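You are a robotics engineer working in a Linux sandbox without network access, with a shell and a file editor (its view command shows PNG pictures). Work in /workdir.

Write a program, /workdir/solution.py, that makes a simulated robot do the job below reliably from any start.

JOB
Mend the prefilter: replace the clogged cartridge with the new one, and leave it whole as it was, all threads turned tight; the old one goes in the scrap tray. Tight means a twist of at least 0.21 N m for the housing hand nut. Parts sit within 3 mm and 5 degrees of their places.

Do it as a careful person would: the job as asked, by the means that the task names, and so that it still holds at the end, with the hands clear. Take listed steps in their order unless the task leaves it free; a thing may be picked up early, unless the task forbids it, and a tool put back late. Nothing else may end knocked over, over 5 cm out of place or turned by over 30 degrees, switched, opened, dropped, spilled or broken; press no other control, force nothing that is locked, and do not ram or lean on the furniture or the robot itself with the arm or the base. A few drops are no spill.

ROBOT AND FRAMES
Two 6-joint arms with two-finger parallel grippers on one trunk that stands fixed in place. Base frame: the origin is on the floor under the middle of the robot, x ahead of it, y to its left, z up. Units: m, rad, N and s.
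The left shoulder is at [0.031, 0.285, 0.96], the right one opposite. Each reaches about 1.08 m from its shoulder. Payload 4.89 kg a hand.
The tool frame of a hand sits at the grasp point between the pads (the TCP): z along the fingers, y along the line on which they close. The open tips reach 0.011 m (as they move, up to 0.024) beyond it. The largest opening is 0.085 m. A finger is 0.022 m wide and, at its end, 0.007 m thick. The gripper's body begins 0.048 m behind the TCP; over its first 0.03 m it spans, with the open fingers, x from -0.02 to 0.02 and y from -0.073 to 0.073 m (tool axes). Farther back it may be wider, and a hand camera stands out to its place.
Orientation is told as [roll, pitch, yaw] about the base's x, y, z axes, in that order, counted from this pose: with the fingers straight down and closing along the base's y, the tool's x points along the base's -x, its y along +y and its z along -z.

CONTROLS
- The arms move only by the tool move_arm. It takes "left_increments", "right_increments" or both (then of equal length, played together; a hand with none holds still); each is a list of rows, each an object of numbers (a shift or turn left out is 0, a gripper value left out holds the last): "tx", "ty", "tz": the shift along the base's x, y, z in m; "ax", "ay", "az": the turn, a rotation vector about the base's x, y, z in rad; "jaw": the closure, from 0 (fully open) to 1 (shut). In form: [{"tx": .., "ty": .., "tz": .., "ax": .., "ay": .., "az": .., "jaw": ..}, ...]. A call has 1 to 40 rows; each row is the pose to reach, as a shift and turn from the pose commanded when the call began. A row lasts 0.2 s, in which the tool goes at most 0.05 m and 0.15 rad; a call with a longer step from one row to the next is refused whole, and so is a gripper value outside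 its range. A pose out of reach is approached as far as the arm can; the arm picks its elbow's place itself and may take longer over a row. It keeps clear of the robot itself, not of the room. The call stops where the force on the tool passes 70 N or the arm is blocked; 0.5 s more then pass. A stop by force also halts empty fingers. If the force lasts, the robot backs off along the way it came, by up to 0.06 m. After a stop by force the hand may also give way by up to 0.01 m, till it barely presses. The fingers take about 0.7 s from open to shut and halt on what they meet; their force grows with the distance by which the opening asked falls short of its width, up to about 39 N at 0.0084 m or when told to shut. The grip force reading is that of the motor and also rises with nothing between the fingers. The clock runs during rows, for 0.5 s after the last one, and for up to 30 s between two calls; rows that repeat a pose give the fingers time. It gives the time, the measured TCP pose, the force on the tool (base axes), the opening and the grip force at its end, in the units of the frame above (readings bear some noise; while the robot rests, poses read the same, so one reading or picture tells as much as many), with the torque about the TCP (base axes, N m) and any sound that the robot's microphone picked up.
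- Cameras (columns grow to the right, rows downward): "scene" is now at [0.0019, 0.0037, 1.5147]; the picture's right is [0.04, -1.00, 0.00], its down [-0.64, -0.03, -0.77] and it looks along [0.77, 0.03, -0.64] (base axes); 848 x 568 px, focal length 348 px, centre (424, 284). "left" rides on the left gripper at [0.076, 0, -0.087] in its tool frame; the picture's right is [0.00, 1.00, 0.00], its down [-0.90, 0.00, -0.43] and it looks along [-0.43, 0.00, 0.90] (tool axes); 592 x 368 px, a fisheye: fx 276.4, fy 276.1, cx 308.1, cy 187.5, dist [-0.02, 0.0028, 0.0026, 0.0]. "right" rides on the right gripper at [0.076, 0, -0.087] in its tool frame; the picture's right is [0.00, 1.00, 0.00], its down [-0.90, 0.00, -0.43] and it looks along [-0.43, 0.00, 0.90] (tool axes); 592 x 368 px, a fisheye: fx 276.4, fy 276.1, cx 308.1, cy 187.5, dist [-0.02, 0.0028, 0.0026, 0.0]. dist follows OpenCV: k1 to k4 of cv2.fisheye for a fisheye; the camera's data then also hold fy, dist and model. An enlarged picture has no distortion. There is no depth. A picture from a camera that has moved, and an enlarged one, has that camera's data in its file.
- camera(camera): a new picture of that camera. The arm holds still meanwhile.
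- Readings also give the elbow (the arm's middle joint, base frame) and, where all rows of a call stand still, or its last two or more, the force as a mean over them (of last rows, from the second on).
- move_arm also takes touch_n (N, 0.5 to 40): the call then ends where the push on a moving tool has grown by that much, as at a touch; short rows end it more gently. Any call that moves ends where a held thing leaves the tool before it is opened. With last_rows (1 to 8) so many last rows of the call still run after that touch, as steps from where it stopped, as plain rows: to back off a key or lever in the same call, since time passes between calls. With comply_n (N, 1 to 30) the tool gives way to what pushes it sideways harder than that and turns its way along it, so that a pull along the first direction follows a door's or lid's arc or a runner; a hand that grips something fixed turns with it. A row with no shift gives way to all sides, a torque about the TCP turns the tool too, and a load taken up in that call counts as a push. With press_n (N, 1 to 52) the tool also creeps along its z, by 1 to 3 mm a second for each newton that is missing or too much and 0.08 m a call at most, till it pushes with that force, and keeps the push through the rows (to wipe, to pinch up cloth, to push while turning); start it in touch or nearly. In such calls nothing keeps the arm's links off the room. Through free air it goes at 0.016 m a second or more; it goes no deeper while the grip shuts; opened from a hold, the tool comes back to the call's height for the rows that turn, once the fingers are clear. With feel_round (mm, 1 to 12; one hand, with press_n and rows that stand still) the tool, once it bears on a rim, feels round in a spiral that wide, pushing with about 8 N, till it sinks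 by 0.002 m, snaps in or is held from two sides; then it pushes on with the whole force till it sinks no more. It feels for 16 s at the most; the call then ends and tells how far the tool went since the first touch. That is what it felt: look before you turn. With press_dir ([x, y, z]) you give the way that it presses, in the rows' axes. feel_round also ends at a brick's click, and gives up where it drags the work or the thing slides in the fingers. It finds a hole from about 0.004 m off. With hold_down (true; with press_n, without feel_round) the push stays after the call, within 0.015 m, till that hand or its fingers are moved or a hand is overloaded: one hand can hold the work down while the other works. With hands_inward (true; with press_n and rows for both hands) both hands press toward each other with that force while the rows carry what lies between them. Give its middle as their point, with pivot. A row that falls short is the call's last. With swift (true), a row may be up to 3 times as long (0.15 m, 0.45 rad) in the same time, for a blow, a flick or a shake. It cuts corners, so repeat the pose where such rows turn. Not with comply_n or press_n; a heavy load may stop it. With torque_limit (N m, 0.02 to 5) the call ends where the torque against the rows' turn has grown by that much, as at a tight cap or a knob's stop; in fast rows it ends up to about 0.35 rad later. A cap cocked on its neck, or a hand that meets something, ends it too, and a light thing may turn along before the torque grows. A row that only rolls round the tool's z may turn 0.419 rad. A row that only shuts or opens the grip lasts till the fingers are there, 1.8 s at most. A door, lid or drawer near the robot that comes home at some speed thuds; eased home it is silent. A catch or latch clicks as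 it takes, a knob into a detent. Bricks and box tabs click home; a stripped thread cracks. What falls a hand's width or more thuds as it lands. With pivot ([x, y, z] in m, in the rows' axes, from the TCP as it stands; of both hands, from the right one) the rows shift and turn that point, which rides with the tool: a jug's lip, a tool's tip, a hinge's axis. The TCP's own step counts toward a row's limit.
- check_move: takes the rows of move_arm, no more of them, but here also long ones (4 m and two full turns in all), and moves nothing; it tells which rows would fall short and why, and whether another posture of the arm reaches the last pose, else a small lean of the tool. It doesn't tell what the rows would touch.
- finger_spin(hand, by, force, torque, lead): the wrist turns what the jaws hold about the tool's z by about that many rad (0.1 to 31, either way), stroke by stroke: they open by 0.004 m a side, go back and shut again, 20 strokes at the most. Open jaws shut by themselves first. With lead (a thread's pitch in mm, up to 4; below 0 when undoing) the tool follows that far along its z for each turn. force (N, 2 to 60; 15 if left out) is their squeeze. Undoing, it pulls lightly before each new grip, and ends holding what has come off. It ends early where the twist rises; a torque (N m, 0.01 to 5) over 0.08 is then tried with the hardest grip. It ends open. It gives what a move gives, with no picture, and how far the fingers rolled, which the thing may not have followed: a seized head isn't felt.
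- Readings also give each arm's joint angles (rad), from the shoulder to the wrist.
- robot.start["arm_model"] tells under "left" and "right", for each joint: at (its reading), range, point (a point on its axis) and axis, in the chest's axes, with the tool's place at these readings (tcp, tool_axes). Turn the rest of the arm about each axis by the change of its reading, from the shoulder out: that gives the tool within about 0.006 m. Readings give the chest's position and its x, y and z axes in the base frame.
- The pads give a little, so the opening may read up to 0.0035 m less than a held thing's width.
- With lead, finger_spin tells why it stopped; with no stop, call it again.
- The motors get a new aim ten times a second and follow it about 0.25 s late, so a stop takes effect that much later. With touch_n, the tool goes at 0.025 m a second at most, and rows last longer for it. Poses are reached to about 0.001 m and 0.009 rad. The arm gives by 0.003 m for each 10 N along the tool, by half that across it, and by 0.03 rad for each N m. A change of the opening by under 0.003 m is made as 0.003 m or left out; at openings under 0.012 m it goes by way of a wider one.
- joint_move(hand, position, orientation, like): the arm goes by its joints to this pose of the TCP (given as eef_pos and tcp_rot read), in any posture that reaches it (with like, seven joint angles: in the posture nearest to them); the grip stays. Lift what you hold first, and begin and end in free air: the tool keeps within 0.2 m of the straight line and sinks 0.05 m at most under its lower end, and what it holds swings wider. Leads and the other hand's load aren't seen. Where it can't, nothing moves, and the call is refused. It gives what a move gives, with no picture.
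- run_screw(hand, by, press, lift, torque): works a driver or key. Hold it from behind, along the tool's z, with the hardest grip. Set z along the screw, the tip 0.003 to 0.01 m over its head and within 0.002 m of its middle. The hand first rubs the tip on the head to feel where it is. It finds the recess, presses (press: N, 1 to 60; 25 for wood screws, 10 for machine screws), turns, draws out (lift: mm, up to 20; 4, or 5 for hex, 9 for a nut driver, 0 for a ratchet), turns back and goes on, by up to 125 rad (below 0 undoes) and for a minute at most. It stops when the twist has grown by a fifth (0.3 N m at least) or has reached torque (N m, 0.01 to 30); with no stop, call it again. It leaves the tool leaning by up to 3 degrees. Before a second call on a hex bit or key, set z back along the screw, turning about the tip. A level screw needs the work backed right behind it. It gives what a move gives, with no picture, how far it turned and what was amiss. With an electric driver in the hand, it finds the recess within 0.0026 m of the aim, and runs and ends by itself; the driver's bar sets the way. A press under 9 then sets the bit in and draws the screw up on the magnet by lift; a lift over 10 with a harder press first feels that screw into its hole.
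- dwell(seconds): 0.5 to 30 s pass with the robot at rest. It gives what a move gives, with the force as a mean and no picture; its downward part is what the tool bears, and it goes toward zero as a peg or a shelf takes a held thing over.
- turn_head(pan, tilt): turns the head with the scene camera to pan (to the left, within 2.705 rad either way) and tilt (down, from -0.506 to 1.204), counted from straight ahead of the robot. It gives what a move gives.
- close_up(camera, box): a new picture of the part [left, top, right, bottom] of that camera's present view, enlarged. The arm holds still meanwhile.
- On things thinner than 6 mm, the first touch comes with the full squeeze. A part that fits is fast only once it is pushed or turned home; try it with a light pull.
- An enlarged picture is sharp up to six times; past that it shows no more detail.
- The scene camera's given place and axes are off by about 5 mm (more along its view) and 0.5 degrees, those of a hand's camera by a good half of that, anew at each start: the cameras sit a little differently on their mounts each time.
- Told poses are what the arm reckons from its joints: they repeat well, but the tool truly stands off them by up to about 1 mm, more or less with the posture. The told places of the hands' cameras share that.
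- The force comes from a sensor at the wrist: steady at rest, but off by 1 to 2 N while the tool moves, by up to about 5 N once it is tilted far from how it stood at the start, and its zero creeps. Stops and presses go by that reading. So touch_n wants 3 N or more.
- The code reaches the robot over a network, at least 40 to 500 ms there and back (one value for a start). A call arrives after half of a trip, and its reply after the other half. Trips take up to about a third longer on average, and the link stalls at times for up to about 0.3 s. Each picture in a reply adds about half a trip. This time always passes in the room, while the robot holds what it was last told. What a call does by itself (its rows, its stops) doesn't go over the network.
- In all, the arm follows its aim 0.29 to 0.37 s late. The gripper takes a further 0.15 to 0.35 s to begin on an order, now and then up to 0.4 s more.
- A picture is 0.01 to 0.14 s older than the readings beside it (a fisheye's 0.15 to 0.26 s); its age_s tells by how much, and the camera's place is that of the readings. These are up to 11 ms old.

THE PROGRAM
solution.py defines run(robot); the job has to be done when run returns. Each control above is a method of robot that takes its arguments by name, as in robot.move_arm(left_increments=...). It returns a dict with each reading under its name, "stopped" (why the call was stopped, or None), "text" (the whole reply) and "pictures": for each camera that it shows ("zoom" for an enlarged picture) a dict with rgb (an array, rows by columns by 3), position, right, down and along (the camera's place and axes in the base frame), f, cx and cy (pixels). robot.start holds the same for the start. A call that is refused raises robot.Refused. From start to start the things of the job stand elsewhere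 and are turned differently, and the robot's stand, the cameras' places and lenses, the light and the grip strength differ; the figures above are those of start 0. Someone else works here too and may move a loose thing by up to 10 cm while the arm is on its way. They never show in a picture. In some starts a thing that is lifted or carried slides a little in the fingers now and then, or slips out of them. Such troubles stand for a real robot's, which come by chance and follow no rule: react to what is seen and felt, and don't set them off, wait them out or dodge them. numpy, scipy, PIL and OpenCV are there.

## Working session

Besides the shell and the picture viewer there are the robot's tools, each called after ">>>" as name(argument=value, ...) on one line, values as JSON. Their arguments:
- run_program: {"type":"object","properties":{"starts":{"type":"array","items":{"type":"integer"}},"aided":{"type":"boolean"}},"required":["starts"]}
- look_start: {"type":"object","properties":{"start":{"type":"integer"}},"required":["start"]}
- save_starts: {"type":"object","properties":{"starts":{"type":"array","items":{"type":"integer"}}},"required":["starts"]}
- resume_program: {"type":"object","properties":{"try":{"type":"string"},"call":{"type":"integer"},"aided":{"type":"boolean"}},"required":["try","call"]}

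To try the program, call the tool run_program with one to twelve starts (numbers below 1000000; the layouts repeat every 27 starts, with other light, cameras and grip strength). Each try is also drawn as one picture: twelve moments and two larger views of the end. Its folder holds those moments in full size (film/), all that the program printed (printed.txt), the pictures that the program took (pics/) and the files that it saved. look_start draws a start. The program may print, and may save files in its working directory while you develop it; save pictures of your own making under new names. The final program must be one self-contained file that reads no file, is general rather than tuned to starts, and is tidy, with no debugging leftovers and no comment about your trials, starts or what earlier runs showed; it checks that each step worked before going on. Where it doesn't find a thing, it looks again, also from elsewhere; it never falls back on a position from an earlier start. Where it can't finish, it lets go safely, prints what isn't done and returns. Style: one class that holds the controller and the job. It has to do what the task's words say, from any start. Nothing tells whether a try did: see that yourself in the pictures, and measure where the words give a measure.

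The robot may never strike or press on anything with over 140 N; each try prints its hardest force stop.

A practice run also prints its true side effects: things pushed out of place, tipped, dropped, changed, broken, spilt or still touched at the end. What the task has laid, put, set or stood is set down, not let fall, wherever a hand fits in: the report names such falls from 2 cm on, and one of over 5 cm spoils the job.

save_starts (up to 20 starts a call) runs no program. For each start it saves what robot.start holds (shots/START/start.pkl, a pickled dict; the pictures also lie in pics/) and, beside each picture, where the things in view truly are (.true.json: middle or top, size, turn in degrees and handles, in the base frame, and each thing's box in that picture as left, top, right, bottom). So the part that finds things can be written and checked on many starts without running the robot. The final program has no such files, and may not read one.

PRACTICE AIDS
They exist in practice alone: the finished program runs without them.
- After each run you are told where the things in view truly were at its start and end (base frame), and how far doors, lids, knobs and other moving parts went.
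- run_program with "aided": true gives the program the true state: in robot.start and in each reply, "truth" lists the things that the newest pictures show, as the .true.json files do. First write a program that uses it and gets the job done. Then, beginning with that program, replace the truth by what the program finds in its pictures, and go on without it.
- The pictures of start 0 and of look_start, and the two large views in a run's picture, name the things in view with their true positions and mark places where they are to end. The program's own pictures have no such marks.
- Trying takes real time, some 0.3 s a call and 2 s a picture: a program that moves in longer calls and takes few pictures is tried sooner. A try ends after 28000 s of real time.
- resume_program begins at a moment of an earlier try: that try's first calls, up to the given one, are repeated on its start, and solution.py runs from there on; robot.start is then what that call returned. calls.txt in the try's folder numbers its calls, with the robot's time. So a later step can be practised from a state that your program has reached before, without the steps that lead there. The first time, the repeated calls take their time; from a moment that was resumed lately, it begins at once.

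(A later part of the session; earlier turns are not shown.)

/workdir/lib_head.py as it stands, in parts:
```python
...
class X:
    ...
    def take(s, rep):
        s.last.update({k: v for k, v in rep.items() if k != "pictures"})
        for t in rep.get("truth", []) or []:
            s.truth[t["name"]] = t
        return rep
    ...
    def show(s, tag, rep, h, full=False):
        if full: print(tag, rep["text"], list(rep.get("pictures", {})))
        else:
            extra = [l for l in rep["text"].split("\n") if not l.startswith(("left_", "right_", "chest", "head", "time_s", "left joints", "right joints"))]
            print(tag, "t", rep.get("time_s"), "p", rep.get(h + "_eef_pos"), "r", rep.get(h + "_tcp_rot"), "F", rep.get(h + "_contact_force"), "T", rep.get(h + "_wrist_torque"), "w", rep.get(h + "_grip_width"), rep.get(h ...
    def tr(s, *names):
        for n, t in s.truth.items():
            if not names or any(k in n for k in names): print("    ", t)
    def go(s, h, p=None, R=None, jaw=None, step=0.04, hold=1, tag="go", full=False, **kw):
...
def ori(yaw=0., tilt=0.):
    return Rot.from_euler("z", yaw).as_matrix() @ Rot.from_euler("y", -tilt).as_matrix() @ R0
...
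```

```bash
cd /workdir; tail -1 runs/007_start7/calls.txt; cat >> lib_head.py <<'EOF'
def rows_turn(total, dz, step=0.40, jaw=None, hold=1):
    n = int(np.ceil(abs(total) / step))
    rows = []
    for i in list(range(1, n + 1)) + [n] * hold:
        r = {"az": total * i / n, "tz": dz * i / n}
        if jaw is not None: r["jaw"] = jaw
        rows.append(r)
    return rows
EOF
cat lib_head.py > solution.py; cat >> solution.py <<'EOF'
def run(robot):
    x = X(robot); h = "right"
    mv = lambda rows, tag, **kw: (lambda rep: (x.show(tag, rep, h), rep)[1])(x.take(robot.move_arm(**{h + "_increments": rows}, **kw)))
    F = np.array([0.7502, -0.0602, 0])
    R = ori(0.3, 0.52)
    u = np.array([np.cos(0.3), np.sin(0.3), 0])
    x.go(h, None, None, jaw=0, hold=0)
    x.go(h, F + [0, 0, 0.91], R)
    R = ori(0.3, 0.35)
    H = np.array([0.67, -0.271, 0])
    x.go(h, H + [0, 0, 0.91], R)
    x.go(h, H + [0, 0, 0.812], R)
    x.go(h, None, None, jaw=1, hold=0)
    x.go(h, H + [0, 0, 0.955], R)
    x.go(h, F + [0, 0, 0.955], R)
    x.take(robot.close_up(camera=h, box=[150, 0, 470, 368])); x.tr("hous")
    x.go(h, F + u * 0.002 + [0, 0, 0.875], R, step=0.02, tag="over")
    rep = x.go(h, F + u * 0.002 + [0, 0, 0.84], R, touch_n=6, tag="down")
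    if rep["stopped"]:
        rep = mv([{}] * 3, "feel", press_n=8, feel_round=4, press_dir=[0, 0, -1])
    x.take(robot.camera(camera=h)); x.tr("hous")
    x.go(h, None, None, jaw=0, hold=0)
    x.go(h, F + [0, 0, 0.91], R)
    N = np.array([0.6605, -0.1507, 0])
    x.go(h, N + [0, 0, 0.91], ori(), jaw=0.4)
    x.go(h, N + [0, 0, 0.766], ori(1.57))
    x.go(h, None, None, jaw=1, hold=0)
    x.go(h, None, None, jaw=0.45, hold=0)
    mv(rows_turn(-1.57, 0), "back")
    x.go(h, None, None, jaw=1, hold=0)
    x.go(h, N + [0, 0, 0.91], ori())
    x.go(h, F + [0, 0, 0.91], ori())
    x.take(robot.close_up(camera=h, box=[200, 120, 420, 330])); x.tr("nut")
    mv(rows_turn(2.4, 0), "back")
    x.go(h, F + [0, 0, 0.897], None)
    x.go(h, F + [0, 0, 0.88], None, touch_n=4)
    x.take(robot.camera(camera=h)); x.tr("nut")
    for i in range(3):
        mv(rows_turn(-5.4, 0), "turn", press_n=5, torque_limit=0.2)
        x.take(robot.camera(camera=h)); x.tr("nut")
        x.go(h, None, None, jaw=0.48, hold=0, tag="open")
        mv(rows_turn(5.4, 0), "back")
        x.go(h, None, None, jaw=1, hold=0, tag="shut")
EOF
```

```text
124 200.7 s camera
```

>>> resume_program(try="007_start7", call=124, aided=true)

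```text
start 7: the program ran to its end; ended at 287 s after 42 calls; force stops 0; side effects: cf nut is still touched; picture: runs/008_start7/film.png
truly, at the start (base frame, m): new cartridge middle [0.768, -0.201, 0.772], turned -41.0 degrees; filter housing middle [0.75, -0.06, 0.813], turned -90.0 degrees; housing hand nut middle [0.75, -0.06, 0.861], turned -90.0 degrees; scrap tray inside top [0.743, 0.18, 0.744], turned -32.0 degrees; scrap tray middle [0.743, 0.18, 0.755], turned -122.0 degrees
truly, at the end (base frame, m): new cartridge middle [0.768, -0.201, 0.772], turned -41.0 degrees; filter housing middle [0.639, -0.264, 0.779], turned -119.0 degrees; housing hand nut middle [0.75, -0.06, 0.866], turned -127.0 degrees; clogged cartridge middle [0.75, -0.06, 0.806], turned -91.0 degrees; scrap tray inside top [0.743, 0.18, 0.744], turned -32.0 degrees; scrap tray middle [0.743, 0.18, 0.755], turned -122.0 degrees; leaflet middle [1.058, 0.087, 0.873], turned -94.0 degrees
op  []
go t 253.4 p [0.7501, -0.06, 0.8818] r [0.002, 0.0, 2.401] F [-0.4, 0.7, 0.7] T [-0.09, -0.03, 0.02] w 0.0293 42.1 stop stopped in row 2 (right hand): the force on the tool changed by as muc []
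     {'name': 'housing hand nut', 'centre': [0.75, -0.06, 0.869], 'size': [0.032, 0.032, 0.019], 'yaw': 70.0, 'tilt': 0, 'foot_top_z': [0.859, 0.878]}
turn t 257.3 p [0.75, -0.0599, 0.8805] r [0.002, 0.0, -2.756] F [-1.2, -1.8, 3.8] T [0.2, -0.01, 0.06] w 0.0293 42.5 stop  ['right hand out of reach, approached as far as the arm can: row 14 (row 14: joint 6 at its end (1 is at the shoulder); short by 0.0 m and 0.244 rad)']
     {'name': 'housing hand nut', 'centre': [0.75, -0.06, 0.868], 'size': [0.032, 0.032, 0.019], 'yaw': 134.0, 'tilt': 0, 'foot_top_z': [0.858, 0.877]}
open t 259.1 p [0.7499, -0.06, 0.8805] r [0.002, 0.0, -2.758] F [-0.5, -1.4, -0.2] T [0.18, -0.05, 0.03] w 0.044 0.0 stop  []
back t 262.8 p [0.75, -0.0598, 0.878] r [0.003, -0.004, 2.651] F [-1.2, -0.1, 0.3] T [-0.01, -0.16, 0.03] w 0.044 0.0 stop  []
shut t 264.7 p [0.7501, -0.0599, 0.8781] r [0.005, -0.004, 2.651] F [-1.1, 0.0, 0.4] T [-0.07, -0.12, 0.05] w 0.03 42.5 stop  []
turn t 268.7 p [0.7503, -0.0598, 0.877] r [0.004, 0.0, -2.751] F [-1.1, -1.0, 4.5] T [0.05, -0.08, 0.04] w 0.03 43.5 stop  []
     {'name': 'housing hand nut', 'centre': [0.75, -0.06, 0.867], 'size': [0.032, 0.032, 0.019], 'yaw': -177.0, 'tilt': 0, 'foot_top_z': [0.857, 0.876]}
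open t 270.5 p [0.7503, -0.0598, 0.877] r [0.005, 0.0, -2.749] F [-1.1, -0.5, 0.0] T [0.05, -0.15, 0.01] w 0.0444 0.0 stop  []
back t 274.2 p [0.7505, -0.0597, 0.8747] r [0.004, -0.005, 2.648] F [-0.8, -0.6, 0.3] T [0.07, -0.11, 0.01] w 0.0444 0.1 stop  []
shut t 275.7 p [0.7504, -0.0599, 0.8748] r [0.004, -0.005, 2.648] F [-1.4, -2.0, 0.8] T [0.08, -0.05, 0.02] w 0.0308 43.4 stop  []
turn t 279.7 p [0.7503, -0.06, 0.8736] r [0.002, -0.003, -2.754] F [-1.3, -1.3, 5.1] T [0.08, 0.02, 0.05] w 0.0308 43.2 stop  []
     {'name': 'housing hand nut', 'centre': [0.75, -0.06, 0.866], 'size': [0.032, 0.032, 0.019], 'yaw': -126.0, 'tilt': 0, 'foot_top_z': [0.856, 0.875]}
open t 281.5 p [0.7502, -0.06, 0.8736] r [-0.002, -0.002, -2.756] F [-0.4, -0.4, -0.8] T [0.04, -0.05, 0.01] w 0.0444 0.1 stop  []
back t 285.2 p [0.7502, -0.0598, 0.8713] r [0.002, -0.005, 2.646] F [-0.2, -0.4, -0.5] T [0.05, -0.01, 0.01] w 0.0444 0.1 stop  []
shut t 286.6 p [0.7502, -0.06, 0.8715] r [0.002, -0.005, 2.646] F [-0.3, -1.4, -0.1] T [0.06, 0.05, 0.0] w 0.0312 42.4 stop  []
```

```bash
cd /workdir; d=$(ls -d runs/* | tail -1); echo $d; head -c 7000 $d/printed.txt; ls $d/pics; tail -1 $d/calls.txt
```

```text
runs/008_start7
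go t 202.4 p [0.7507, -0.0599, 0.8251] r [0.0, -0.525, 0.298] F [0.8, -1.9, -0.4] T [0.22, 0.08, 0.11] w 0.0853 0.1 stop  []
go t 203.9 p [0.7503, -0.0601, 0.9097] r [0.002, -0.518, 0.297] F [0.2, -1.8, -1.1] T [0.22, -0.05, 0.07] w 0.0853 0.0 stop  []
go t 206.0 p [0.6707, -0.271, 0.9099] r [0.0, -0.354, 0.304] F [0.7, -1.4, 0.2] T [0.16, 0.12, 0.05] w 0.0853 0.1 stop  []
go t 207.5 p [0.6701, -0.2682, 0.8276] r [0.047, -0.359, 0.283] F [-2.2, 3.9, 35.6] T [1.63, 0.79, 0.07] w 0.0864 3.5 stop  []
go t 213.2 p [0.6697, -0.2711, 0.8144] r [0.007, -0.347, 0.297] F [1.1, -0.5, 7.6] T [0.42, 0.19, 0.01] w 0.0356 22.6 stop  []
go t 214.3 p [0.6693, -0.2709, 0.8919] r [-0.004, -0.349, 0.3] F [0.2, -1.7, -0.7] T [0.21, 0.0, 0.03] w 0.0377 18.2 stop stopped in row 3 (right hand): the held thing left the tool; the comma []
go t 216.4 p [0.75, -0.0599, 0.9548] r [-0.004, -0.349, 0.3] F [0.1, -1.6, 0.3] T [0.18, 0.03, 0.07] w 0.0379 17.5 stop  []
     {'name': 'filter housing', 'centre': [0.639, -0.264, 0.779], 'size': [0.058, 0.057, 0.078], 'yaw': -119.0, 'tilt': 0, 'foot_top_z': [0.74, 0.818]}
     {'name': 'housing hand nut', 'centre': [0.661, -0.151, 0.749], 'size': [0.032, 0.032, 0.019], 'yaw': -70.0, 'tilt': 0, 'foot_top_z': [0.74, 0.759]}
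over t 218.2 p [0.7556, -0.0657, 0.885] r [-0.006, -0.358, 0.295] F [5.3, -15.1, 18.0] T [-0.09, -0.01, 0.03] w 0.04 13.1 stop  []
down t 219.4 p [0.7564, -0.0667, 0.8835] r [-0.007, -0.361, 0.295] F [0.3, -1.7, -0.2] T [0.2, 0.05, 0.04] w 0.0416 16.0 stop stopped in row 1 (right hand): the force on the tool changed by as muc []
feel t 230.1 p [0.7516, -0.076, 0.8602] r [0.014, -0.37, 0.363] F [0.0, -2.0, 0.4] T [0.19, 0.04, 0.06] w 0.0328 26.4 stop stopped in row 3 (right hand): it sank and bears again, or is held fro ['the right tool went since the first touch: [-0.0045, -0.0095, -0.0074]']
     {'name': 'filter housing', 'centre': [0.639, -0.264, 0.779], 'size': [0.058, 0.057, 0.078], 'yaw': -119.0, 'tilt': 0, 'foot_top_z': [0.74, 0.818]}
     {'name': 'housing hand nut', 'centre': [0.661, -0.151, 0.749], 'size': [0.032, 0.032, 0.019], 'yaw': -70.0, 'tilt': 0, 'foot_top_z': [0.74, 0.759]}
go t 231.6 p [0.7516, -0.0759, 0.8603] r [0.016, -0.37, 0.363] F [-0.3, -0.9, -0.1] T [0.09, -0.01, 0.02] w 0.0848 0.0 stop  []
go t 232.9 p [0.7502, -0.06, 0.9102] r [-0.007, -0.349, 0.301] F [-0.3, -1.5, -1.0] T [0.19, -0.08, 0.03] w 0.0848 0.1 stop  []
go t 234.6 p [0.6608, -0.1504, 0.9103] r [0.007, -0.005, 0.002] F [0.5, 0.1, 0.4] T [-0.01, 0.1, 0.01] w 0.0508 0.0 stop  []
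go t 237.9 p [0.6603, -0.1506, 0.7653] r [0.002, 0.002, 1.568] F [-0.7, -1.0, 0.1] T [0.13, -0.08, 0.02] w 0.0508 0.1 stop  []
go t 240.1 p [0.6604, -0.1506, 0.7655] r [0.0, 0.002, 1.568] F [-0.6, -0.9, -0.5] T [0.11, -0.08, 0.03] w 0.03 42.5 stop  []
go t 241.4 p [0.6604, -0.1506, 0.7655] r [0.0, 0.002, 1.568] F [-0.5, -1.0, -0.5] T [0.12, -0.05, 0.03] w 0.0463 0.0 stop  []
back t 243.1 p [0.6604, -0.1505, 0.7655] r [0.0, 0.002, -0.005] F [-0.4, -1.0, 0.4] T [0.12, -0.05, 0.02] w 0.0463 0.0 stop  []
go t 245.2 p [0.6604, -0.1505, 0.7655] r [0.0, 0.002, -0.004] F [-0.7, -0.7, 0.6] T [0.1, -0.08, 0.01] w 0.0295 42.6 stop  []
go t 246.9 p [0.6604, -0.1512, 0.91] r [0.0, 0.002, -0.004] F [0.1, -0.2, -0.1] T [0.02, 0.03, 0.0] w 0.0295 42.8 stop  []
go t 248.6 p [0.7501, -0.0602, 0.9099] r [0.0, 0.002, 0.005] F [0.3, -1.0, 0.4] T [0.12, 0.06, 0.01] w 0.0295 43.3 stop  []
     {'name': 'housing hand nut', 'centre': [0.75, -0.06, 0.894], 'size': [0.032, 0.032, 0.019], 'yaw': -69.0, 'tilt': 0, 'foot_top_z': [0.884, 0.904]}
back t 250.8 p [0.7502, -0.0603, 0.9097] r [0.002, 0.0, 2.403] F [-0.6, -0.3, 0.6] T [0.04, -0.07, 0.01] w 0.0293 42.6 stop  []
go t 251.8 p [0.7503, -0.0601, 0.8976] r [0.002, 0.0, 2.401] F [-0.8, 0.0, -0.4] T [-0.02, -0.1, 0.03] w 0.0293 43.2 stop  []
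go t 253.4 p [0.7501, -0.06, 0.8818] r [0.002, 0.0, 2.401] F [-0.4, 0.7, 0.7] T [-0.09, -0.03, 0.02] w 0.0293 42.1 stop stopped in row 2 (right hand): the force on the tool changed by as muc []
     {'name': 'housing hand nut', 'centre': [0.75, -0.06, 0.869], 'size': [0.032, 0.032, 0.019], 'yaw': 70.0, 'tilt': 0, 'foot_top_z': [0.859, 0.878]}
turn t 257.3 p [0.75, -0.0599, 0.8805] r [0.002, 0.0, -2.756] F [-1.2, -1.8, 3.8] T [0.2, -0.01, 0.06] w 0.0293 42.5 stop  ['right hand out of reach, approached as far as the arm can: row 14 (row 14: joint 6 at its end (1 is at the shoulder); short by 0.0 m and 0.244 rad)']
     {'name': 'housing hand nut', 'centre': [0.75, -0.06, 0.868], 'size': [0.032, 0.032, 0.019], 'yaw': 134.0, 'tilt': 0, 'foot_top_z': [0.858, 0.877]}
open t 259.1 p [0.7499, -0.06, 0.8805] r [0.002, 0.0, -2.758] F [-0.5, -1.4, -0.2] T [0.18, -0.05, 0.03] w 0.044 0.0 stop  []
back t 262.8 p [0.75, -0.0598, 0.878] r [0.003, -0.004, 2.651] F [-1.2, -0.1, 0.3] T [-0.01, -0.16, 0.03] w 0.044 0.0 stop  []
shut t 264.7 p [0.7501, -0.0599, 0.8781] r [0.005, -0.004, 2.651] F [-1.1, 0.0, 0.4] T [-0.07, -0.12, 0.05] w 0.03 42.5 stop  []
turn t 268.7 p [0.7503, -0.0598, 0.877] r [0.004, 0.0, -2.751] F [-1.1, -1.0, 4.5] T [0.05, -0.08, 0.04] w 0.03 43.5 stop  []
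     {'name': 'housing hand nut', 'centre': [0.75, -0.06, 0.867], 'size': [0.032, 0.032, 0.019], 'yaw': -177.0, 'tilt': 0, 'foot_top_z': [0.857, 0.876]}
open t 270.5 p [0.7503, -0.0598, 0.877] r [0.005, 0.0, -2.749] F [-1.1, -0.5, 0.0] T [0.05, -0.15, 0.01] w 0.0444 0.0 stop  []
back t 274.2 p [0.7505, -0.0597, 0.8747] r [0.004, -0.005, 2.648] F [-0.8, -0.6, 0.3] T [0.07, -0.11, 0.01] w 0.0444 0.1 stop  []
shut t 275.7 p [0.7504, -0.0599, 0.8748] r [0.004, -0.005, 2.648] F [-1.4, -2.0, 0.8] T [0.08, -0.05, 0.02] w 0.0308 43.4 stop  []
turn t 279.7 p [0.7503, -0.06, 0.8736] r [0.002, -0.003, -2.754] F [-1.3, -1.3, 5.1] T [0.08, 0.02, 0.05] w 0.0308 43.2 stop  []
     {'name': 'housing hand nut', 'centre': [0.75, -0.06, 0.866], 'size': [0.032, 0.032, 0.019], 'yaw': -126.0, 'tilt': 0, 'foot_top_z': [0.856, 0.875]}
open t 281.5 p [0.7502, -0.06, 0.8736] r [-0.002, -0.002, -2.756] F [-0.4, -0.4, -0.8] T [0.04, -0.05, 0.01] w 0.0444 0.1 stop  []
back t 285.2 p [0.7502, -0.0598, 0.8713] r [0.002, -0.005, 2.646] F [-0.2, -0.4, -0.5] T [0.05, -0.01, 0.01] w 0.0444 0.1 stop  []
shut t 286.6 p [0.7502, -0.06, 0.8715] r [0.002, -0.005, 2.646] F [-0.3, -1.4, -0.1] T [0.06, 0.05, 0.0] w 0.0312 42.4 stop  []
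155_right.json
155_right.png
164_zoom.json
164_zoom.png
170_right.json
170_right.png
182_zoom.json
182_zoom.png
186_right.json
186_right.png
189_right.json
189_right.png
194_right.json
194_right.png
200_right.json
200_right.png
166 286.6 s move_arm
```

View /workdir/runs/008_start7/film.png

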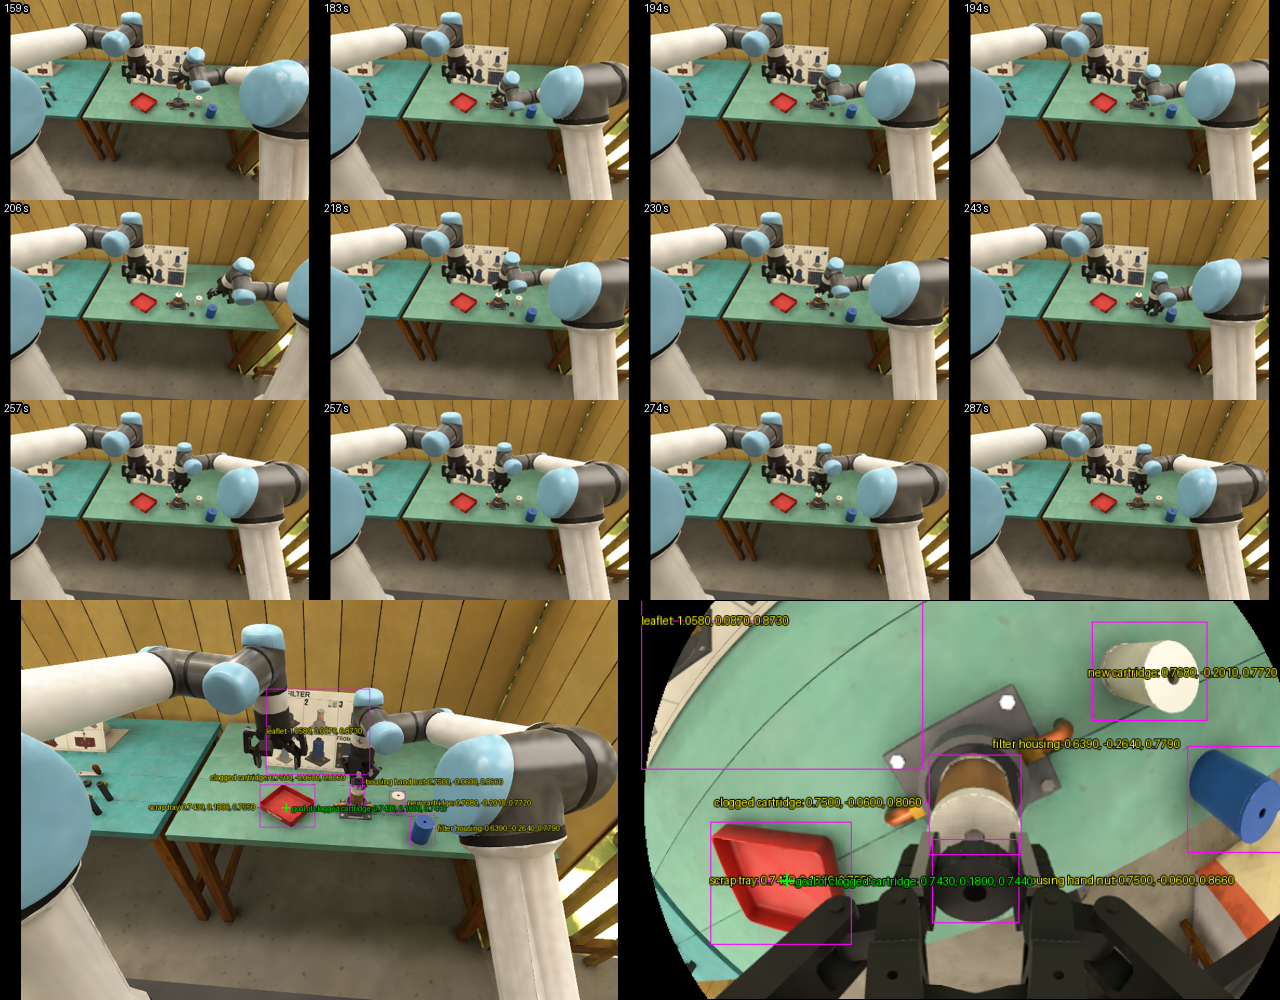

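```bash
cd /workdir; cat lib_head.py > solution.py; cat >> solution.py <<'EOF'
def run(robot):
    x = X(robot); h = "right"
    mv = lambda rows, tag, **kw: (lambda rep: (x.show(tag, rep, h), rep)[1])(x.take(robot.move_arm(**{h + "_increments": rows}, **kw)))
    F = np.array([0.7502, -0.0602, 0])
    R = ori(0.3, 0.52)
    u = np.array([np.cos(0.3), np.sin(0.3), 0])
    x.go(h, None, None, jaw=0, hold=0)
    x.go(h, F + [0, 0, 0.91], R)
    R = ori(0.3, 0.35)
    H = np.array([0.67, -0.271, 0])
    x.go(h, H + [0, 0, 0.91], R)
    for k in range(3):
        x.go(h, H + [0, 0, 0.86], R)
        x.take(robot.close_up(camera=h, box=[150, 0, 470, 368])); x.tr("filter hous")
        H2 = np.array(x.truth["filter housing"]["centre"]) * [1, 1, 0]
        if np.linalg.norm(H2 - H) < 0.003: break
        H = H2
    x.go(h, H + [0, 0, 0.812], R, touch_n=5)
    x.go(h, None, None, jaw=1, hold=0)
    x.go(h, H + [0, 0, 0.955], R)
    x.go(h, F + [0, 0, 0.955], R)
    x.take(robot.close_up(camera=h, box=[150, 0, 470, 368])); x.tr("filter hous")
    x.go(h, F + u * 0.002 + [0, 0, 0.875], R, step=0.02, tag="over")
    rep = x.go(h, F + u * 0.002 + [0, 0, 0.84], R, touch_n=6, tag="down")
    if rep["stopped"]:
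        rep = mv([{}] * 3, "feel", press_n=8, feel_round=4, press_dir=[0, 0, -1])
    x.take(robot.camera(camera=h)); x.tr("filter hous")
    x.go(h, None, None, jaw=0, hold=0)
    x.go(h, F + [0, 0, 0.91], R)
    N = np.array([0.6605, -0.1507, 0])
    x.go(h, N + [0, 0, 0.91], ori(), jaw=0.4)
    x.go(h, N + [0, 0, 0.80], ori())
    x.take(robot.close_up(camera=h, box=[200, 120, 420, 330])); x.tr("nut")
    x.go(h, N + [0, 0, 0.765], ori(), touch_n=5)
    x.go(h, None, None, jaw=1, hold=0)
    x.go(h, N + [0, 0, 0.91], ori())
    x.go(h, F + [0, 0, 0.91], ori())
    mv(rows_turn(2.8, 0), "back")
    x.go(h, F + [0, 0, 0.897], None)
    x.go(h, F + [0, 0, 0.88], None, touch_n=4)
    x.take(robot.camera(camera=h)); x.tr("nut")
    A = 5.4; dz = -A / 2 / np.pi * 0.00125
    for i in range(10):
        rep = mv(rows_turn(-A, dz - (0.001 if i == 0 else 0)), "turn", torque_limit=0.1)
        if rep["stopped"]: break
        x.go(h, None, None, jaw=0.48, hold=0, tag="open")
        mv(rows_turn(A, 0.001 if i == 0 else 0), "back")
        x.go(h, None, None, jaw=1, hold=0, tag="shut")
    x.take(robot.camera(camera=h)); x.tr("nut")
EOF
```

```text
(no output)
```

>>> resume_program(try="007_start7", call=124, aided=true)

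```text
start 7: the program ran to its end; ended at 318 s after 55 calls; force stops 0; side effects: cf nut is still touched; picture: runs/009_start7/film.png
truly, at the start (base frame, m): new cartridge middle [0.768, -0.201, 0.772], turned -41.0 degrees; filter housing middle [0.75, -0.06, 0.813], turned -90.0 degrees; housing hand nut middle [0.75, -0.06, 0.861], turned -90.0 degrees; scrap tray inside top [0.743, 0.18, 0.744], turned -32.0 degrees; scrap tray middle [0.743, 0.18, 0.755], turned -122.0 degrees
truly, at the end (base frame, m): new cartridge middle [0.768, -0.201, 0.772], turned -41.0 degrees; filter housing middle [0.751, -0.06, 0.813], turned -87.0 degrees; housing hand nut middle [0.75, -0.06, 0.862], turned 96.0 degrees; clogged cartridge middle [0.75, -0.06, 0.806], turned -91.0 degrees; scrap tray inside top [0.743, 0.18, 0.744], turned -32.0 degrees; scrap tray middle [0.743, 0.18, 0.755], turned -122.0 degrees; leaflet middle [1.058, 0.087, 0.873], turned -94.0 degrees
02, -0.0599, 0.8827] r [0.002, 0.002, 2.796] F [0.2, -0.4, 0.3] T [-0.03, 0.06, 0.03] w 0.0308 42.4 stop  []
turn t 270.0 p [0.75, -0.06, 0.8818] r [0.002, 0.002, -2.605] F [-0.5, -0.4, 0.0] T [0.04, -0.05, 0.04] w 0.0308 42.6 stop  []
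open t 271.3 p [0.75, -0.06, 0.8818] r [0.002, 0.002, -2.604] F [-0.6, -0.4, -0.2] T [0.05, -0.07, 0.02] w 0.0444 0.1 stop  []
back t 275.0 p [0.7501, -0.06, 0.8818] r [0.007, -0.002, 2.8] F [-0.7, -0.7, 0.5] T [0.08, -0.08, 0.01] w 0.0444 0.1 stop  []
shut t 276.5 p [0.7501, -0.06, 0.8819] r [0.007, -0.002, 2.8] F [-0.5, -0.6, 0.9] T [0.09, -0.07, 0.01] w 0.0316 42.6 stop  []
turn t 281.8 p [0.7503, -0.0599, 0.8806] r [0.007, 0.002, -2.604] F [-0.6, -1.1, -0.5] T [0.13, -0.07, 0.02] w 0.0316 42.8 stop  []
open t 283.1 p [0.7503, -0.0599, 0.8806] r [0.007, 0.002, -2.604] F [-0.6, -1.4, -0.6] T [0.18, -0.06, 0.02] w 0.044 0.0 stop  []
back t 286.8 p [0.7505, -0.0598, 0.8804] r [0.005, -0.002, 2.798] F [-0.3, -0.2, -0.9] T [0.02, -0.03, 0.02] w 0.044 0.1 stop  []
shut t 288.7 p [0.7505, -0.0599, 0.8806] r [0.005, -0.002, 2.798] F [-0.3, -0.8, -0.5] T [0.05, -0.01, 0.02] w 0.0316 42.7 stop  []
turn t 293.6 p [0.7502, -0.0597, 0.8795] r [0.005, 0.0, -2.604] F [0.0, -0.4, -0.9] T [0.04, -0.01, 0.0] w 0.0316 43.1 stop  []
open t 294.9 p [0.7502, -0.0598, 0.8795] r [0.005, 0.0, -2.604] F [-0.4, -0.6, -0.9] T [0.07, -0.05, 0.02] w 0.0444 0.1 stop  []
back t 298.6 p [0.7504, -0.0597, 0.8792] r [0.005, 0.0, 2.796] F [0.4, -0.9, -0.2] T [0.12, 0.08, 0.02] w 0.0444 0.1 stop  []
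shut t 300.5 p [0.7503, -0.0599, 0.8794] r [0.005, 0.0, 2.794] F [0.2, -1.4, 0.0] T [0.11, 0.06, 0.02] w 0.0316 42.6 stop  []
turn t 305.4 p [0.7502, -0.0596, 0.8785] r [0.007, 0.0, -2.606] F [0.0, -0.3, 0.2] T [0.0, -0.02, 0.02] w 0.0316 42.5 stop  []
open t 306.5 p [0.7502, -0.0596, 0.8785] r [0.007, 0.0, -2.606] F [-0.2, -0.1, -0.2] T [0.0, -0.02, 0.01] w 0.0444 0.1 stop  []
back t 310.2 p [0.7499, -0.0596, 0.8785] r [0.005, 0.0, 2.798] F [0.6, -0.7, 0.6] T [0.07, 0.11, 0.02] w 0.0444 0.0 stop  []
shut t 312.3 p [0.75, -0.0597, 0.8786] r [0.005, 0.0, 2.796] F [0.6, -1.3, 1.1] T [0.09, 0.09, 0.02] w 0.0316 42.6 stop  []
turn t 317.6 p [0.75, -0.06, 0.8774] r [0.004, 0.0, -2.475] F [-0.2, -0.4, 0.5] T [-0.27, -0.44, -0.1] w 0.0312 42.9 stop stopped in row 15 (right hand): the torque grew by the amount asked; t []
     {'name': 'housing hand nut', 'centre': [0.75, -0.06, 0.861], 'size': [0.032, 0.032, 0.019], 'yaw': 96.0, 'tilt': 0, 'foot_top_z': [0.852, 0.871]}
```

```bash
cd /workdir; d=$(ls -d runs/* | tail -1); echo $d; head -c 6000 $d/printed.txt; ls $d/pics; tail -1 $d/calls.txt
```

```text
runs/009_start7
go t 202.4 p [0.7508, -0.0599, 0.8252] r [0.0, -0.525, 0.299] F [0.8, -1.9, -0.4] T [0.22, 0.08, 0.11] w 0.0853 0.2 stop  []
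go t 203.9 p [0.7505, -0.0601, 0.9098] r [0.002, -0.52, 0.296] F [0.1, -1.9, -1.1] T [0.23, -0.06, 0.07] w 0.0853 0.0 stop  []
go t 206.0 p [0.6699, -0.2708, 0.9101] r [-0.002, -0.349, 0.304] F [0.8, -1.0, 0.4] T [0.11, 0.15, 0.03] w 0.0853 0.1 stop  []
go t 207.3 p [0.67, -0.271, 0.8594] r [-0.003, -0.349, 0.304] F [0.4, -1.8, 0.0] T [0.21, 0.07, 0.07] w 0.0853 0.0 stop  []
     {'name': 'filter housing', 'centre': [0.623, -0.213, 0.779], 'size': [0.058, 0.057, 0.078], 'yaw': -90.0, 'tilt': 0, 'foot_top_z': [0.74, 0.818]}
go t 208.7 p [0.6226, -0.2137, 0.8607] r [0.002, -0.353, 0.295] F [-0.1, -1.3, -0.3] T [0.15, -0.01, 0.03] w 0.0853 0.2 stop  []
     {'name': 'filter housing', 'centre': [0.623, -0.213, 0.779], 'size': [0.058, 0.057, 0.078], 'yaw': -90.0, 'tilt': 0, 'foot_top_z': [0.74, 0.818]}
go t 211.7 p [0.623, -0.2126, 0.8119] r [0.004, -0.351, 0.303] F [0.2, -1.5, 0.3] T [0.18, 0.05, 0.06] w 0.0853 0.1 stop  []
go t 214.0 p [0.623, -0.2124, 0.812] r [0.0, -0.353, 0.303] F [0.1, -1.2, 3.0] T [0.12, 0.03, 0.06] w 0.0573 42.4 stop  []
go t 215.7 p [0.6231, -0.2135, 0.955] r [0.004, -0.347, 0.295] F [0.4, -2.1, -0.7] T [0.27, 0.06, 0.06] w 0.0573 42.6 stop  []
go t 217.6 p [0.7502, -0.0599, 0.9546] r [0.0, -0.349, 0.303] F [0.1, -1.8, -0.3] T [0.21, 0.03, 0.07] w 0.0573 43.0 stop  []
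     {'name': 'filter housing', 'centre': [0.75, -0.06, 0.922], 'size': [0.058, 0.057, 0.078], 'yaw': -90.0, 'tilt': 0, 'foot_top_z': [0.883, 0.961]}
over t 219.4 p [0.7525, -0.0595, 0.8747] r [0.0, -0.349, 0.303] F [-0.3, -1.9, -1.1] T [0.23, -0.06, 0.07] w 0.0568 40.4 stop  []
down t 220.9 p [0.7516, -0.0598, 0.8638] r [0.0, -0.349, 0.302] F [-3.2, -1.5, 0.3] T [0.18, -0.09, 0.05] w 0.0568 40.3 stop stopped in row 1 (right hand): the force on the tool changed by as muc []
feel t 224.4 p [0.7503, -0.0599, 0.846] r [-0.002, -0.349, 0.302] F [-0.3, -2.2, 0.9] T [0.24, -0.01, 0.07] w 0.0568 40.1 stop stopped in row 3 (right hand): it sank and bears again, or is held fro ['the right tool went since the first touch: [-0.001, 0.0, -0.0177]']
     {'name': 'filter housing', 'centre': [0.751, -0.06, 0.813], 'size': [0.058, 0.057, 0.078], 'yaw': -87.0, 'tilt': 0, 'foot_top_z': [0.774, 0.852]}
go t 225.8 p [0.7503, -0.0599, 0.846] r [0.0, -0.349, 0.302] F [0.0, -2.0, -0.2] T [0.25, 0.0, 0.07] w 0.0853 0.0 stop  []
go t 227.1 p [0.7502, -0.0599, 0.9096] r [0.0, -0.349, 0.302] F [0.4, -1.3, -0.3] T [0.14, 0.05, 0.02] w 0.0853 0.1 stop  []
go t 229.0 p [0.6606, -0.1509, 0.9105] r [0.0, -0.005, -0.005] F [-0.1, -0.1, -0.3] T [0.0, 0.0, 0.0] w 0.0512 0.1 stop  []
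go t 230.5 p [0.6606, -0.1509, 0.7996] r [-0.002, 0.002, 0.003] F [0.0, -0.4, 0.4] T [0.05, 0.01, 0.02] w 0.0512 0.1 stop  []
     {'name': 'housing hand nut', 'centre': [0.661, -0.151, 0.749], 'size': [0.032, 0.032, 0.019], 'yaw': -70.0, 'tilt': 0, 'foot_top_z': [0.74, 0.759]}
go t 232.8 p [0.6609, -0.1508, 0.7651] r [-0.002, 0.002, 0.003] F [-0.7, -0.3, 0.9] T [0.04, -0.07, 0.01] w 0.0512 0.0 stop  []
go t 234.8 p [0.6609, -0.1508, 0.7653] r [-0.002, 0.002, 0.003] F [-0.5, -0.5, 0.9] T [0.04, -0.04, 0.02] w 0.0295 42.4 stop  []
go t 236.5 p [0.6602, -0.1503, 0.91] r [0.0, -0.002, -0.005] F [-0.4, 0.6, -0.4] T [-0.1, -0.06, 0.0] w 0.0295 42.8 stop  []
go t 238.2 p [0.7502, -0.06, 0.9096] r [0.005, 0.003, 0.003] F [-0.4, -0.8, -0.2] T [0.09, -0.05, 0.01] w 0.0295 43.0 stop  []
back t 240.4 p [0.7504, -0.0601, 0.9095] r [0.007, 0.002, 2.799] F [0.0, -0.6, 0.2] T [0.06, 0.01, 0.01] w 0.0295 42.6 stop  []
go t 241.5 p [0.7506, -0.0603, 0.8975] r [0.007, 0.002, 2.798] F [-0.3, -0.2, -0.1] T [0.01, -0.03, 0.03] w 0.0295 42.7 stop  []
go t 243.0 p [0.7499, -0.0598, 0.8847] r [0.002, 0.002, 2.798] F [0.7, -0.1, 0.2] T [0.04, 0.04, 0.01] w 0.0295 42.8 stop stopped in row 2 (right hand): the force on the tool changed by as muc []
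     {'name': 'housing hand nut', 'centre': [0.75, -0.06, 0.869], 'size': [0.032, 0.032, 0.019], 'yaw': 91.0, 'tilt': 0, 'foot_top_z': [0.859, 0.878]}
turn t 247.6 p [0.7498, -0.06, 0.8834] r [0.0, 0.002, -2.602] F [-0.7, -0.5, 3.4] T [0.07, -0.08, 0.05] w 0.0295 42.7 stop  []
open t 248.9 p [0.75, -0.0598, 0.8826] r [0.0, 0.002, -2.602] F [-0.7, -0.6, 0.9] T [0.06, -0.08, 0.02] w 0.0444 0.0 stop  []
back t 252.6 p [0.7502, -0.0599, 0.8837] r [0.005, -0.002, 2.794] F [0.2, -1.1, -0.3] T [0.14, 0.04, 0.02] w 0.0444 0.1 stop  []
shut t 254.1 p [0.7502, -0.0598, 0.8839] r [0.005, -0.002, 2.794] F [0.9, -0.8, 0.1] T [0.16, 0.1, 0.04] w 0.03 42.9 stop  []
turn t 257.8 p [0.7502, -0.0598, 0.8827] r [0.003, 0.0, -2.601] F [-0.7, -0.5, 0.1] T [0.04, -0.09, 0.05] w 0.03 42.9 stop  []
open t 259.3 p [0.7502, -0.0598, 0.8827] r [0.003, 0.0, -2.599] F [-0.7, -0.2, -0.2] T [0.0, -0.09, 0.02] w 0.0444 0.0 stop  []
back t 263.0 p [0.7502, -0.0598, 0.8825] r [0.002, 0.002, 2.798] F [-0.1, 0.2, -0.1] T [-0.04, 0.0, 0.02] w 0.0444 0.0 stop  []
shut t 265.1 p [0.7502, -0.0599, 0.8827] r [0.002, 0.002, 2.796] F [0.2, -0.4, 0.3] T [-0.03, 0.06, 0.03] w 0.0308 42.4 stop  []
turn t 270.0 p [0.75, -0.06, 0.8818] r [0.002, 0.002, -2.605] F [-0.5, -0.4, 0.0] T [0.04, -0.05, 0.04] w 0.0308 42.6 stop  []
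open t 271.3 p [0.75, -0.06, 0.8818] r [0.002, 0.002, -2.604] F [-0.6, -0.4, -0.2] T [0.05, -0.07, 0.02] w 0.0444 0.1 stop  []
back t 275.0 p [0.7501, -0.06, 0.8818] r [0.007, -0.002, 2.8] F [-0.7, -0.7, 0.5] T [0.08, -0.08, 0.01] w 0.0444 0.1 stop  []
shut t 276.5 p [0.7501, -0.06, 0.8819] r [0.007, -0.002, 2.8] F [-0.5, -0.6, 0.9] T [0.09, -0.07, 0.01] w 0.0316 42.6 stop  []
turn t 281.8 p [0.7503, -0.0599, 0.8806] r [0.007, 0.002, -2.604] F [-0.6, -1.1, -0.5] T [0.13, -0.07, 0.02] w 0.0316 42.8 stop  []
open t 283.1 p [0.7503, -0.0599, 0.8806] r [0.007, 0.002, -2.604] F [-0.6, -1.4, -0.6] T [0.18, -0.06, 0.02] w 0.044 0.0 stop  []
back t 286.8 p [0.7505, -0.0598, 0.8804] r [0.005, -0.002, 2.798] F [-0.3, -0.2, -0.9] T [0.02, -0.03, 0.02] w 0.0156_right.json
156_right.png
161_zoom.json
161_zoom.png
163_zoom.json
163_zoom.png
169_zoom.json
169_zoom.png
174_right.json
174_right.png
179_zoom.json
179_zoom.png
188_right.json
188_right.png
219_right.json
219_right.png
179 317.6 s camera
```

```bash
cd /workdir; cat lib_head.py > solution.py; cat >> solution.py <<'EOF'
def run(robot):
    x = X(robot); h = "right"
    mv = lambda rows, tag, **kw: (lambda rep: (x.show(tag, rep, h), rep)[1])(x.take(robot.move_arm(**{h + "_increments": rows}, **kw)))
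    x.go(h, None, None, jaw=0.48, hold=0, tag="open")
    mv(rows_turn(2.5, 0), "back")
    x.go(h, None, None, jaw=1, hold=0, tag="shut")
    for i in range(30):
        rep = mv([{"az": -0.03}] * 2, "tight")
        if rep[h + "_wrist_torque"][2] > 0.42: break
    x.take(robot.camera(camera=h)); x.tr("nut")
    x.go(h, None, None, jaw=0.48, hold=0, tag="open")
    x.take(robot.camera(camera=h)); x.tr("nut")
    x.go(h, None, None, jaw=1, hold=0, tag="shut")
    for i in range(12):
        rep = mv([{"az": 0.02}] * 2, "undo")
    x.take(robot.camera(camera=h)); x.tr("nut")
    rep = x.take(robot.finger_spin(hand=h, by=3.0, lead=1.25, torque=0.35)); x.show("spin", rep, h)
    x.take(robot.camera(camera=h)); x.tr("nut")
EOF
```

```text
(no output)
```

>>> resume_program(try="009_start7", call=179, aided=true)

```text
start 7: the program ran to its end; ended at 376 s after 43 calls; force stops 0; side effects: none; picture: runs/010_start7/film.png
truly, at the start (base frame, m): new cartridge middle [0.768, -0.201, 0.772], turned -41.0 degrees; filter housing middle [0.75, -0.06, 0.813], turned -90.0 degrees; housing hand nut middle [0.75, -0.06, 0.861], turned -90.0 degrees; scrap tray inside top [0.743, 0.18, 0.744], turned -32.0 degrees; scrap tray middle [0.743, 0.18, 0.755], turned -122.0 degrees
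truly, at the end (base frame, m): new cartridge middle [0.768, -0.201, 0.772], turned -41.0 degrees; filter housing middle [0.751, -0.06, 0.813], turned -87.0 degrees; housing hand nut middle [0.75, -0.06, 0.861], turned 79.0 degrees; clogged cartridge middle [0.75, -0.06, 0.806], turned -91.0 degrees; scrap tray inside top [0.743, 0.18, 0.744], turned -32.0 degrees; scrap tray middle [0.743, 0.18, 0.755], turned -122.0 degrees; leaflet middle [1.058, 0.087, 0.873], turned -94.0 degrees
, 0.001, -0.544] F [-0.2, -0.7, 0.2] T [0.09, -0.02, 0.01] w 0.0444 0.0 stop  []
     {'name': 'housing hand nut', 'centre': [0.75, -0.06, 0.861], 'size': [0.032, 0.032, 0.019], 'yaw': 82.0, 'tilt': 0, 'foot_top_z': [0.852, 0.871]}
shut t 350.0 p [0.7501, -0.06, 0.8774] r [0.002, 0.003, -0.544] F [2.6, 0.5, -0.1] T [-0.23, 0.31, -0.09] w 0.0295 42.6 stop  []
undo t 351.1 p [0.7501, -0.0599, 0.8774] r [0.002, 0.004, -0.534] F [1.2, -0.1, -0.1] T [-0.23, 0.35, -0.26] w 0.0293 42.8 stop  []
undo t 352.2 p [0.7501, -0.0599, 0.8774] r [0.002, 0.003, -0.513] F [1.2, -0.1, 0.6] T [0.19, -0.23, -0.19] w 0.0293 42.9 stop  []
undo t 353.3 p [0.7501, -0.0599, 0.8773] r [0.002, 0.002, -0.491] F [1.5, 1.1, -0.1] T [-0.44, 0.09, -0.21] w 0.0295 42.4 stop  []
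undo t 354.4 p [0.7501, -0.0599, 0.8773] r [0.002, 0.003, -0.473] F [1.2, 1.0, 0.3] T [-0.41, 0.0, -0.24] w 0.0295 42.5 stop  []
undo t 355.4 p [0.7502, -0.0599, 0.8773] r [0.0, 0.004, -0.452] F [-2.3, -1.5, 1.4] T [0.51, -0.13, -0.19] w 0.0295 42.0 stop  []
undo t 356.6 p [0.7502, -0.0599, 0.8773] r [0.0, 0.003, -0.431] F [-1.7, -1.0, 0.9] T [0.38, -0.15, -0.15] w 0.0295 42.4 stop  []
undo t 357.6 p [0.7502, -0.0599, 0.8773] r [0.0, 0.003, -0.409] F [-1.8, -1.6, 1.2] T [0.43, 0.02, -0.12] w 0.0295 43.1 stop  []
undo t 358.7 p [0.7502, -0.0599, 0.8773] r [0.0, 0.004, -0.394] F [-1.4, -1.5, -0.2] T [0.66, -0.25, -0.03] w 0.0295 42.4 stop  []
undo t 359.8 p [0.7502, -0.0599, 0.8772] r [0.0, 0.004, -0.37] F [0.8, 0.1, -0.1] T [-0.37, -0.01, -0.12] w 0.0295 42.4 stop  []
undo t 360.9 p [0.7502, -0.0599, 0.8772] r [0.0, 0.004, -0.351] F [1.4, 0.3, -0.1] T [-0.22, -0.05, -0.1] w 0.0295 42.7 stop  []
undo t 362.0 p [0.7502, -0.0599, 0.8772] r [0.0, 0.003, -0.33] F [-1.4, -1.7, 1.5] T [0.58, 0.1, -0.07] w 0.0295 43.0 stop  []
undo t 363.1 p [0.7502, -0.0599, 0.8772] r [0.0, 0.005, -0.309] F [0.6, 1.9, -0.6] T [-0.14, -0.24, 0.04] w 0.0295 42.2 stop  []
     {'name': 'housing hand nut', 'centre': [0.75, -0.06, 0.861], 'size': [0.032, 0.032, 0.019], 'yaw': 94.0, 'tilt': 0, 'foot_top_z': [0.852, 0.871]}
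spin t 375.6 p [0.7501, -0.0599, 0.8771] r [0.0, 0.007, -0.562] F [-0.7, 0.1, -0.4] T [-0.03, -0.08, 0.01] w 0.0444 0.1 stop the twist at the wrist rose to the torque asked for ['fingers rolled: 0.14', 'strokes: 2', 'stopped: the twist at the wrist rose to the torque asked for']
     {'name': 'housing hand nut', 'centre': [0.75, -0.06, 0.861], 'size': [0.032, 0.032, 0.019], 'yaw': 79.0, 'tilt': 0, 'foot_top_z': [0.852, 0.871]}
```

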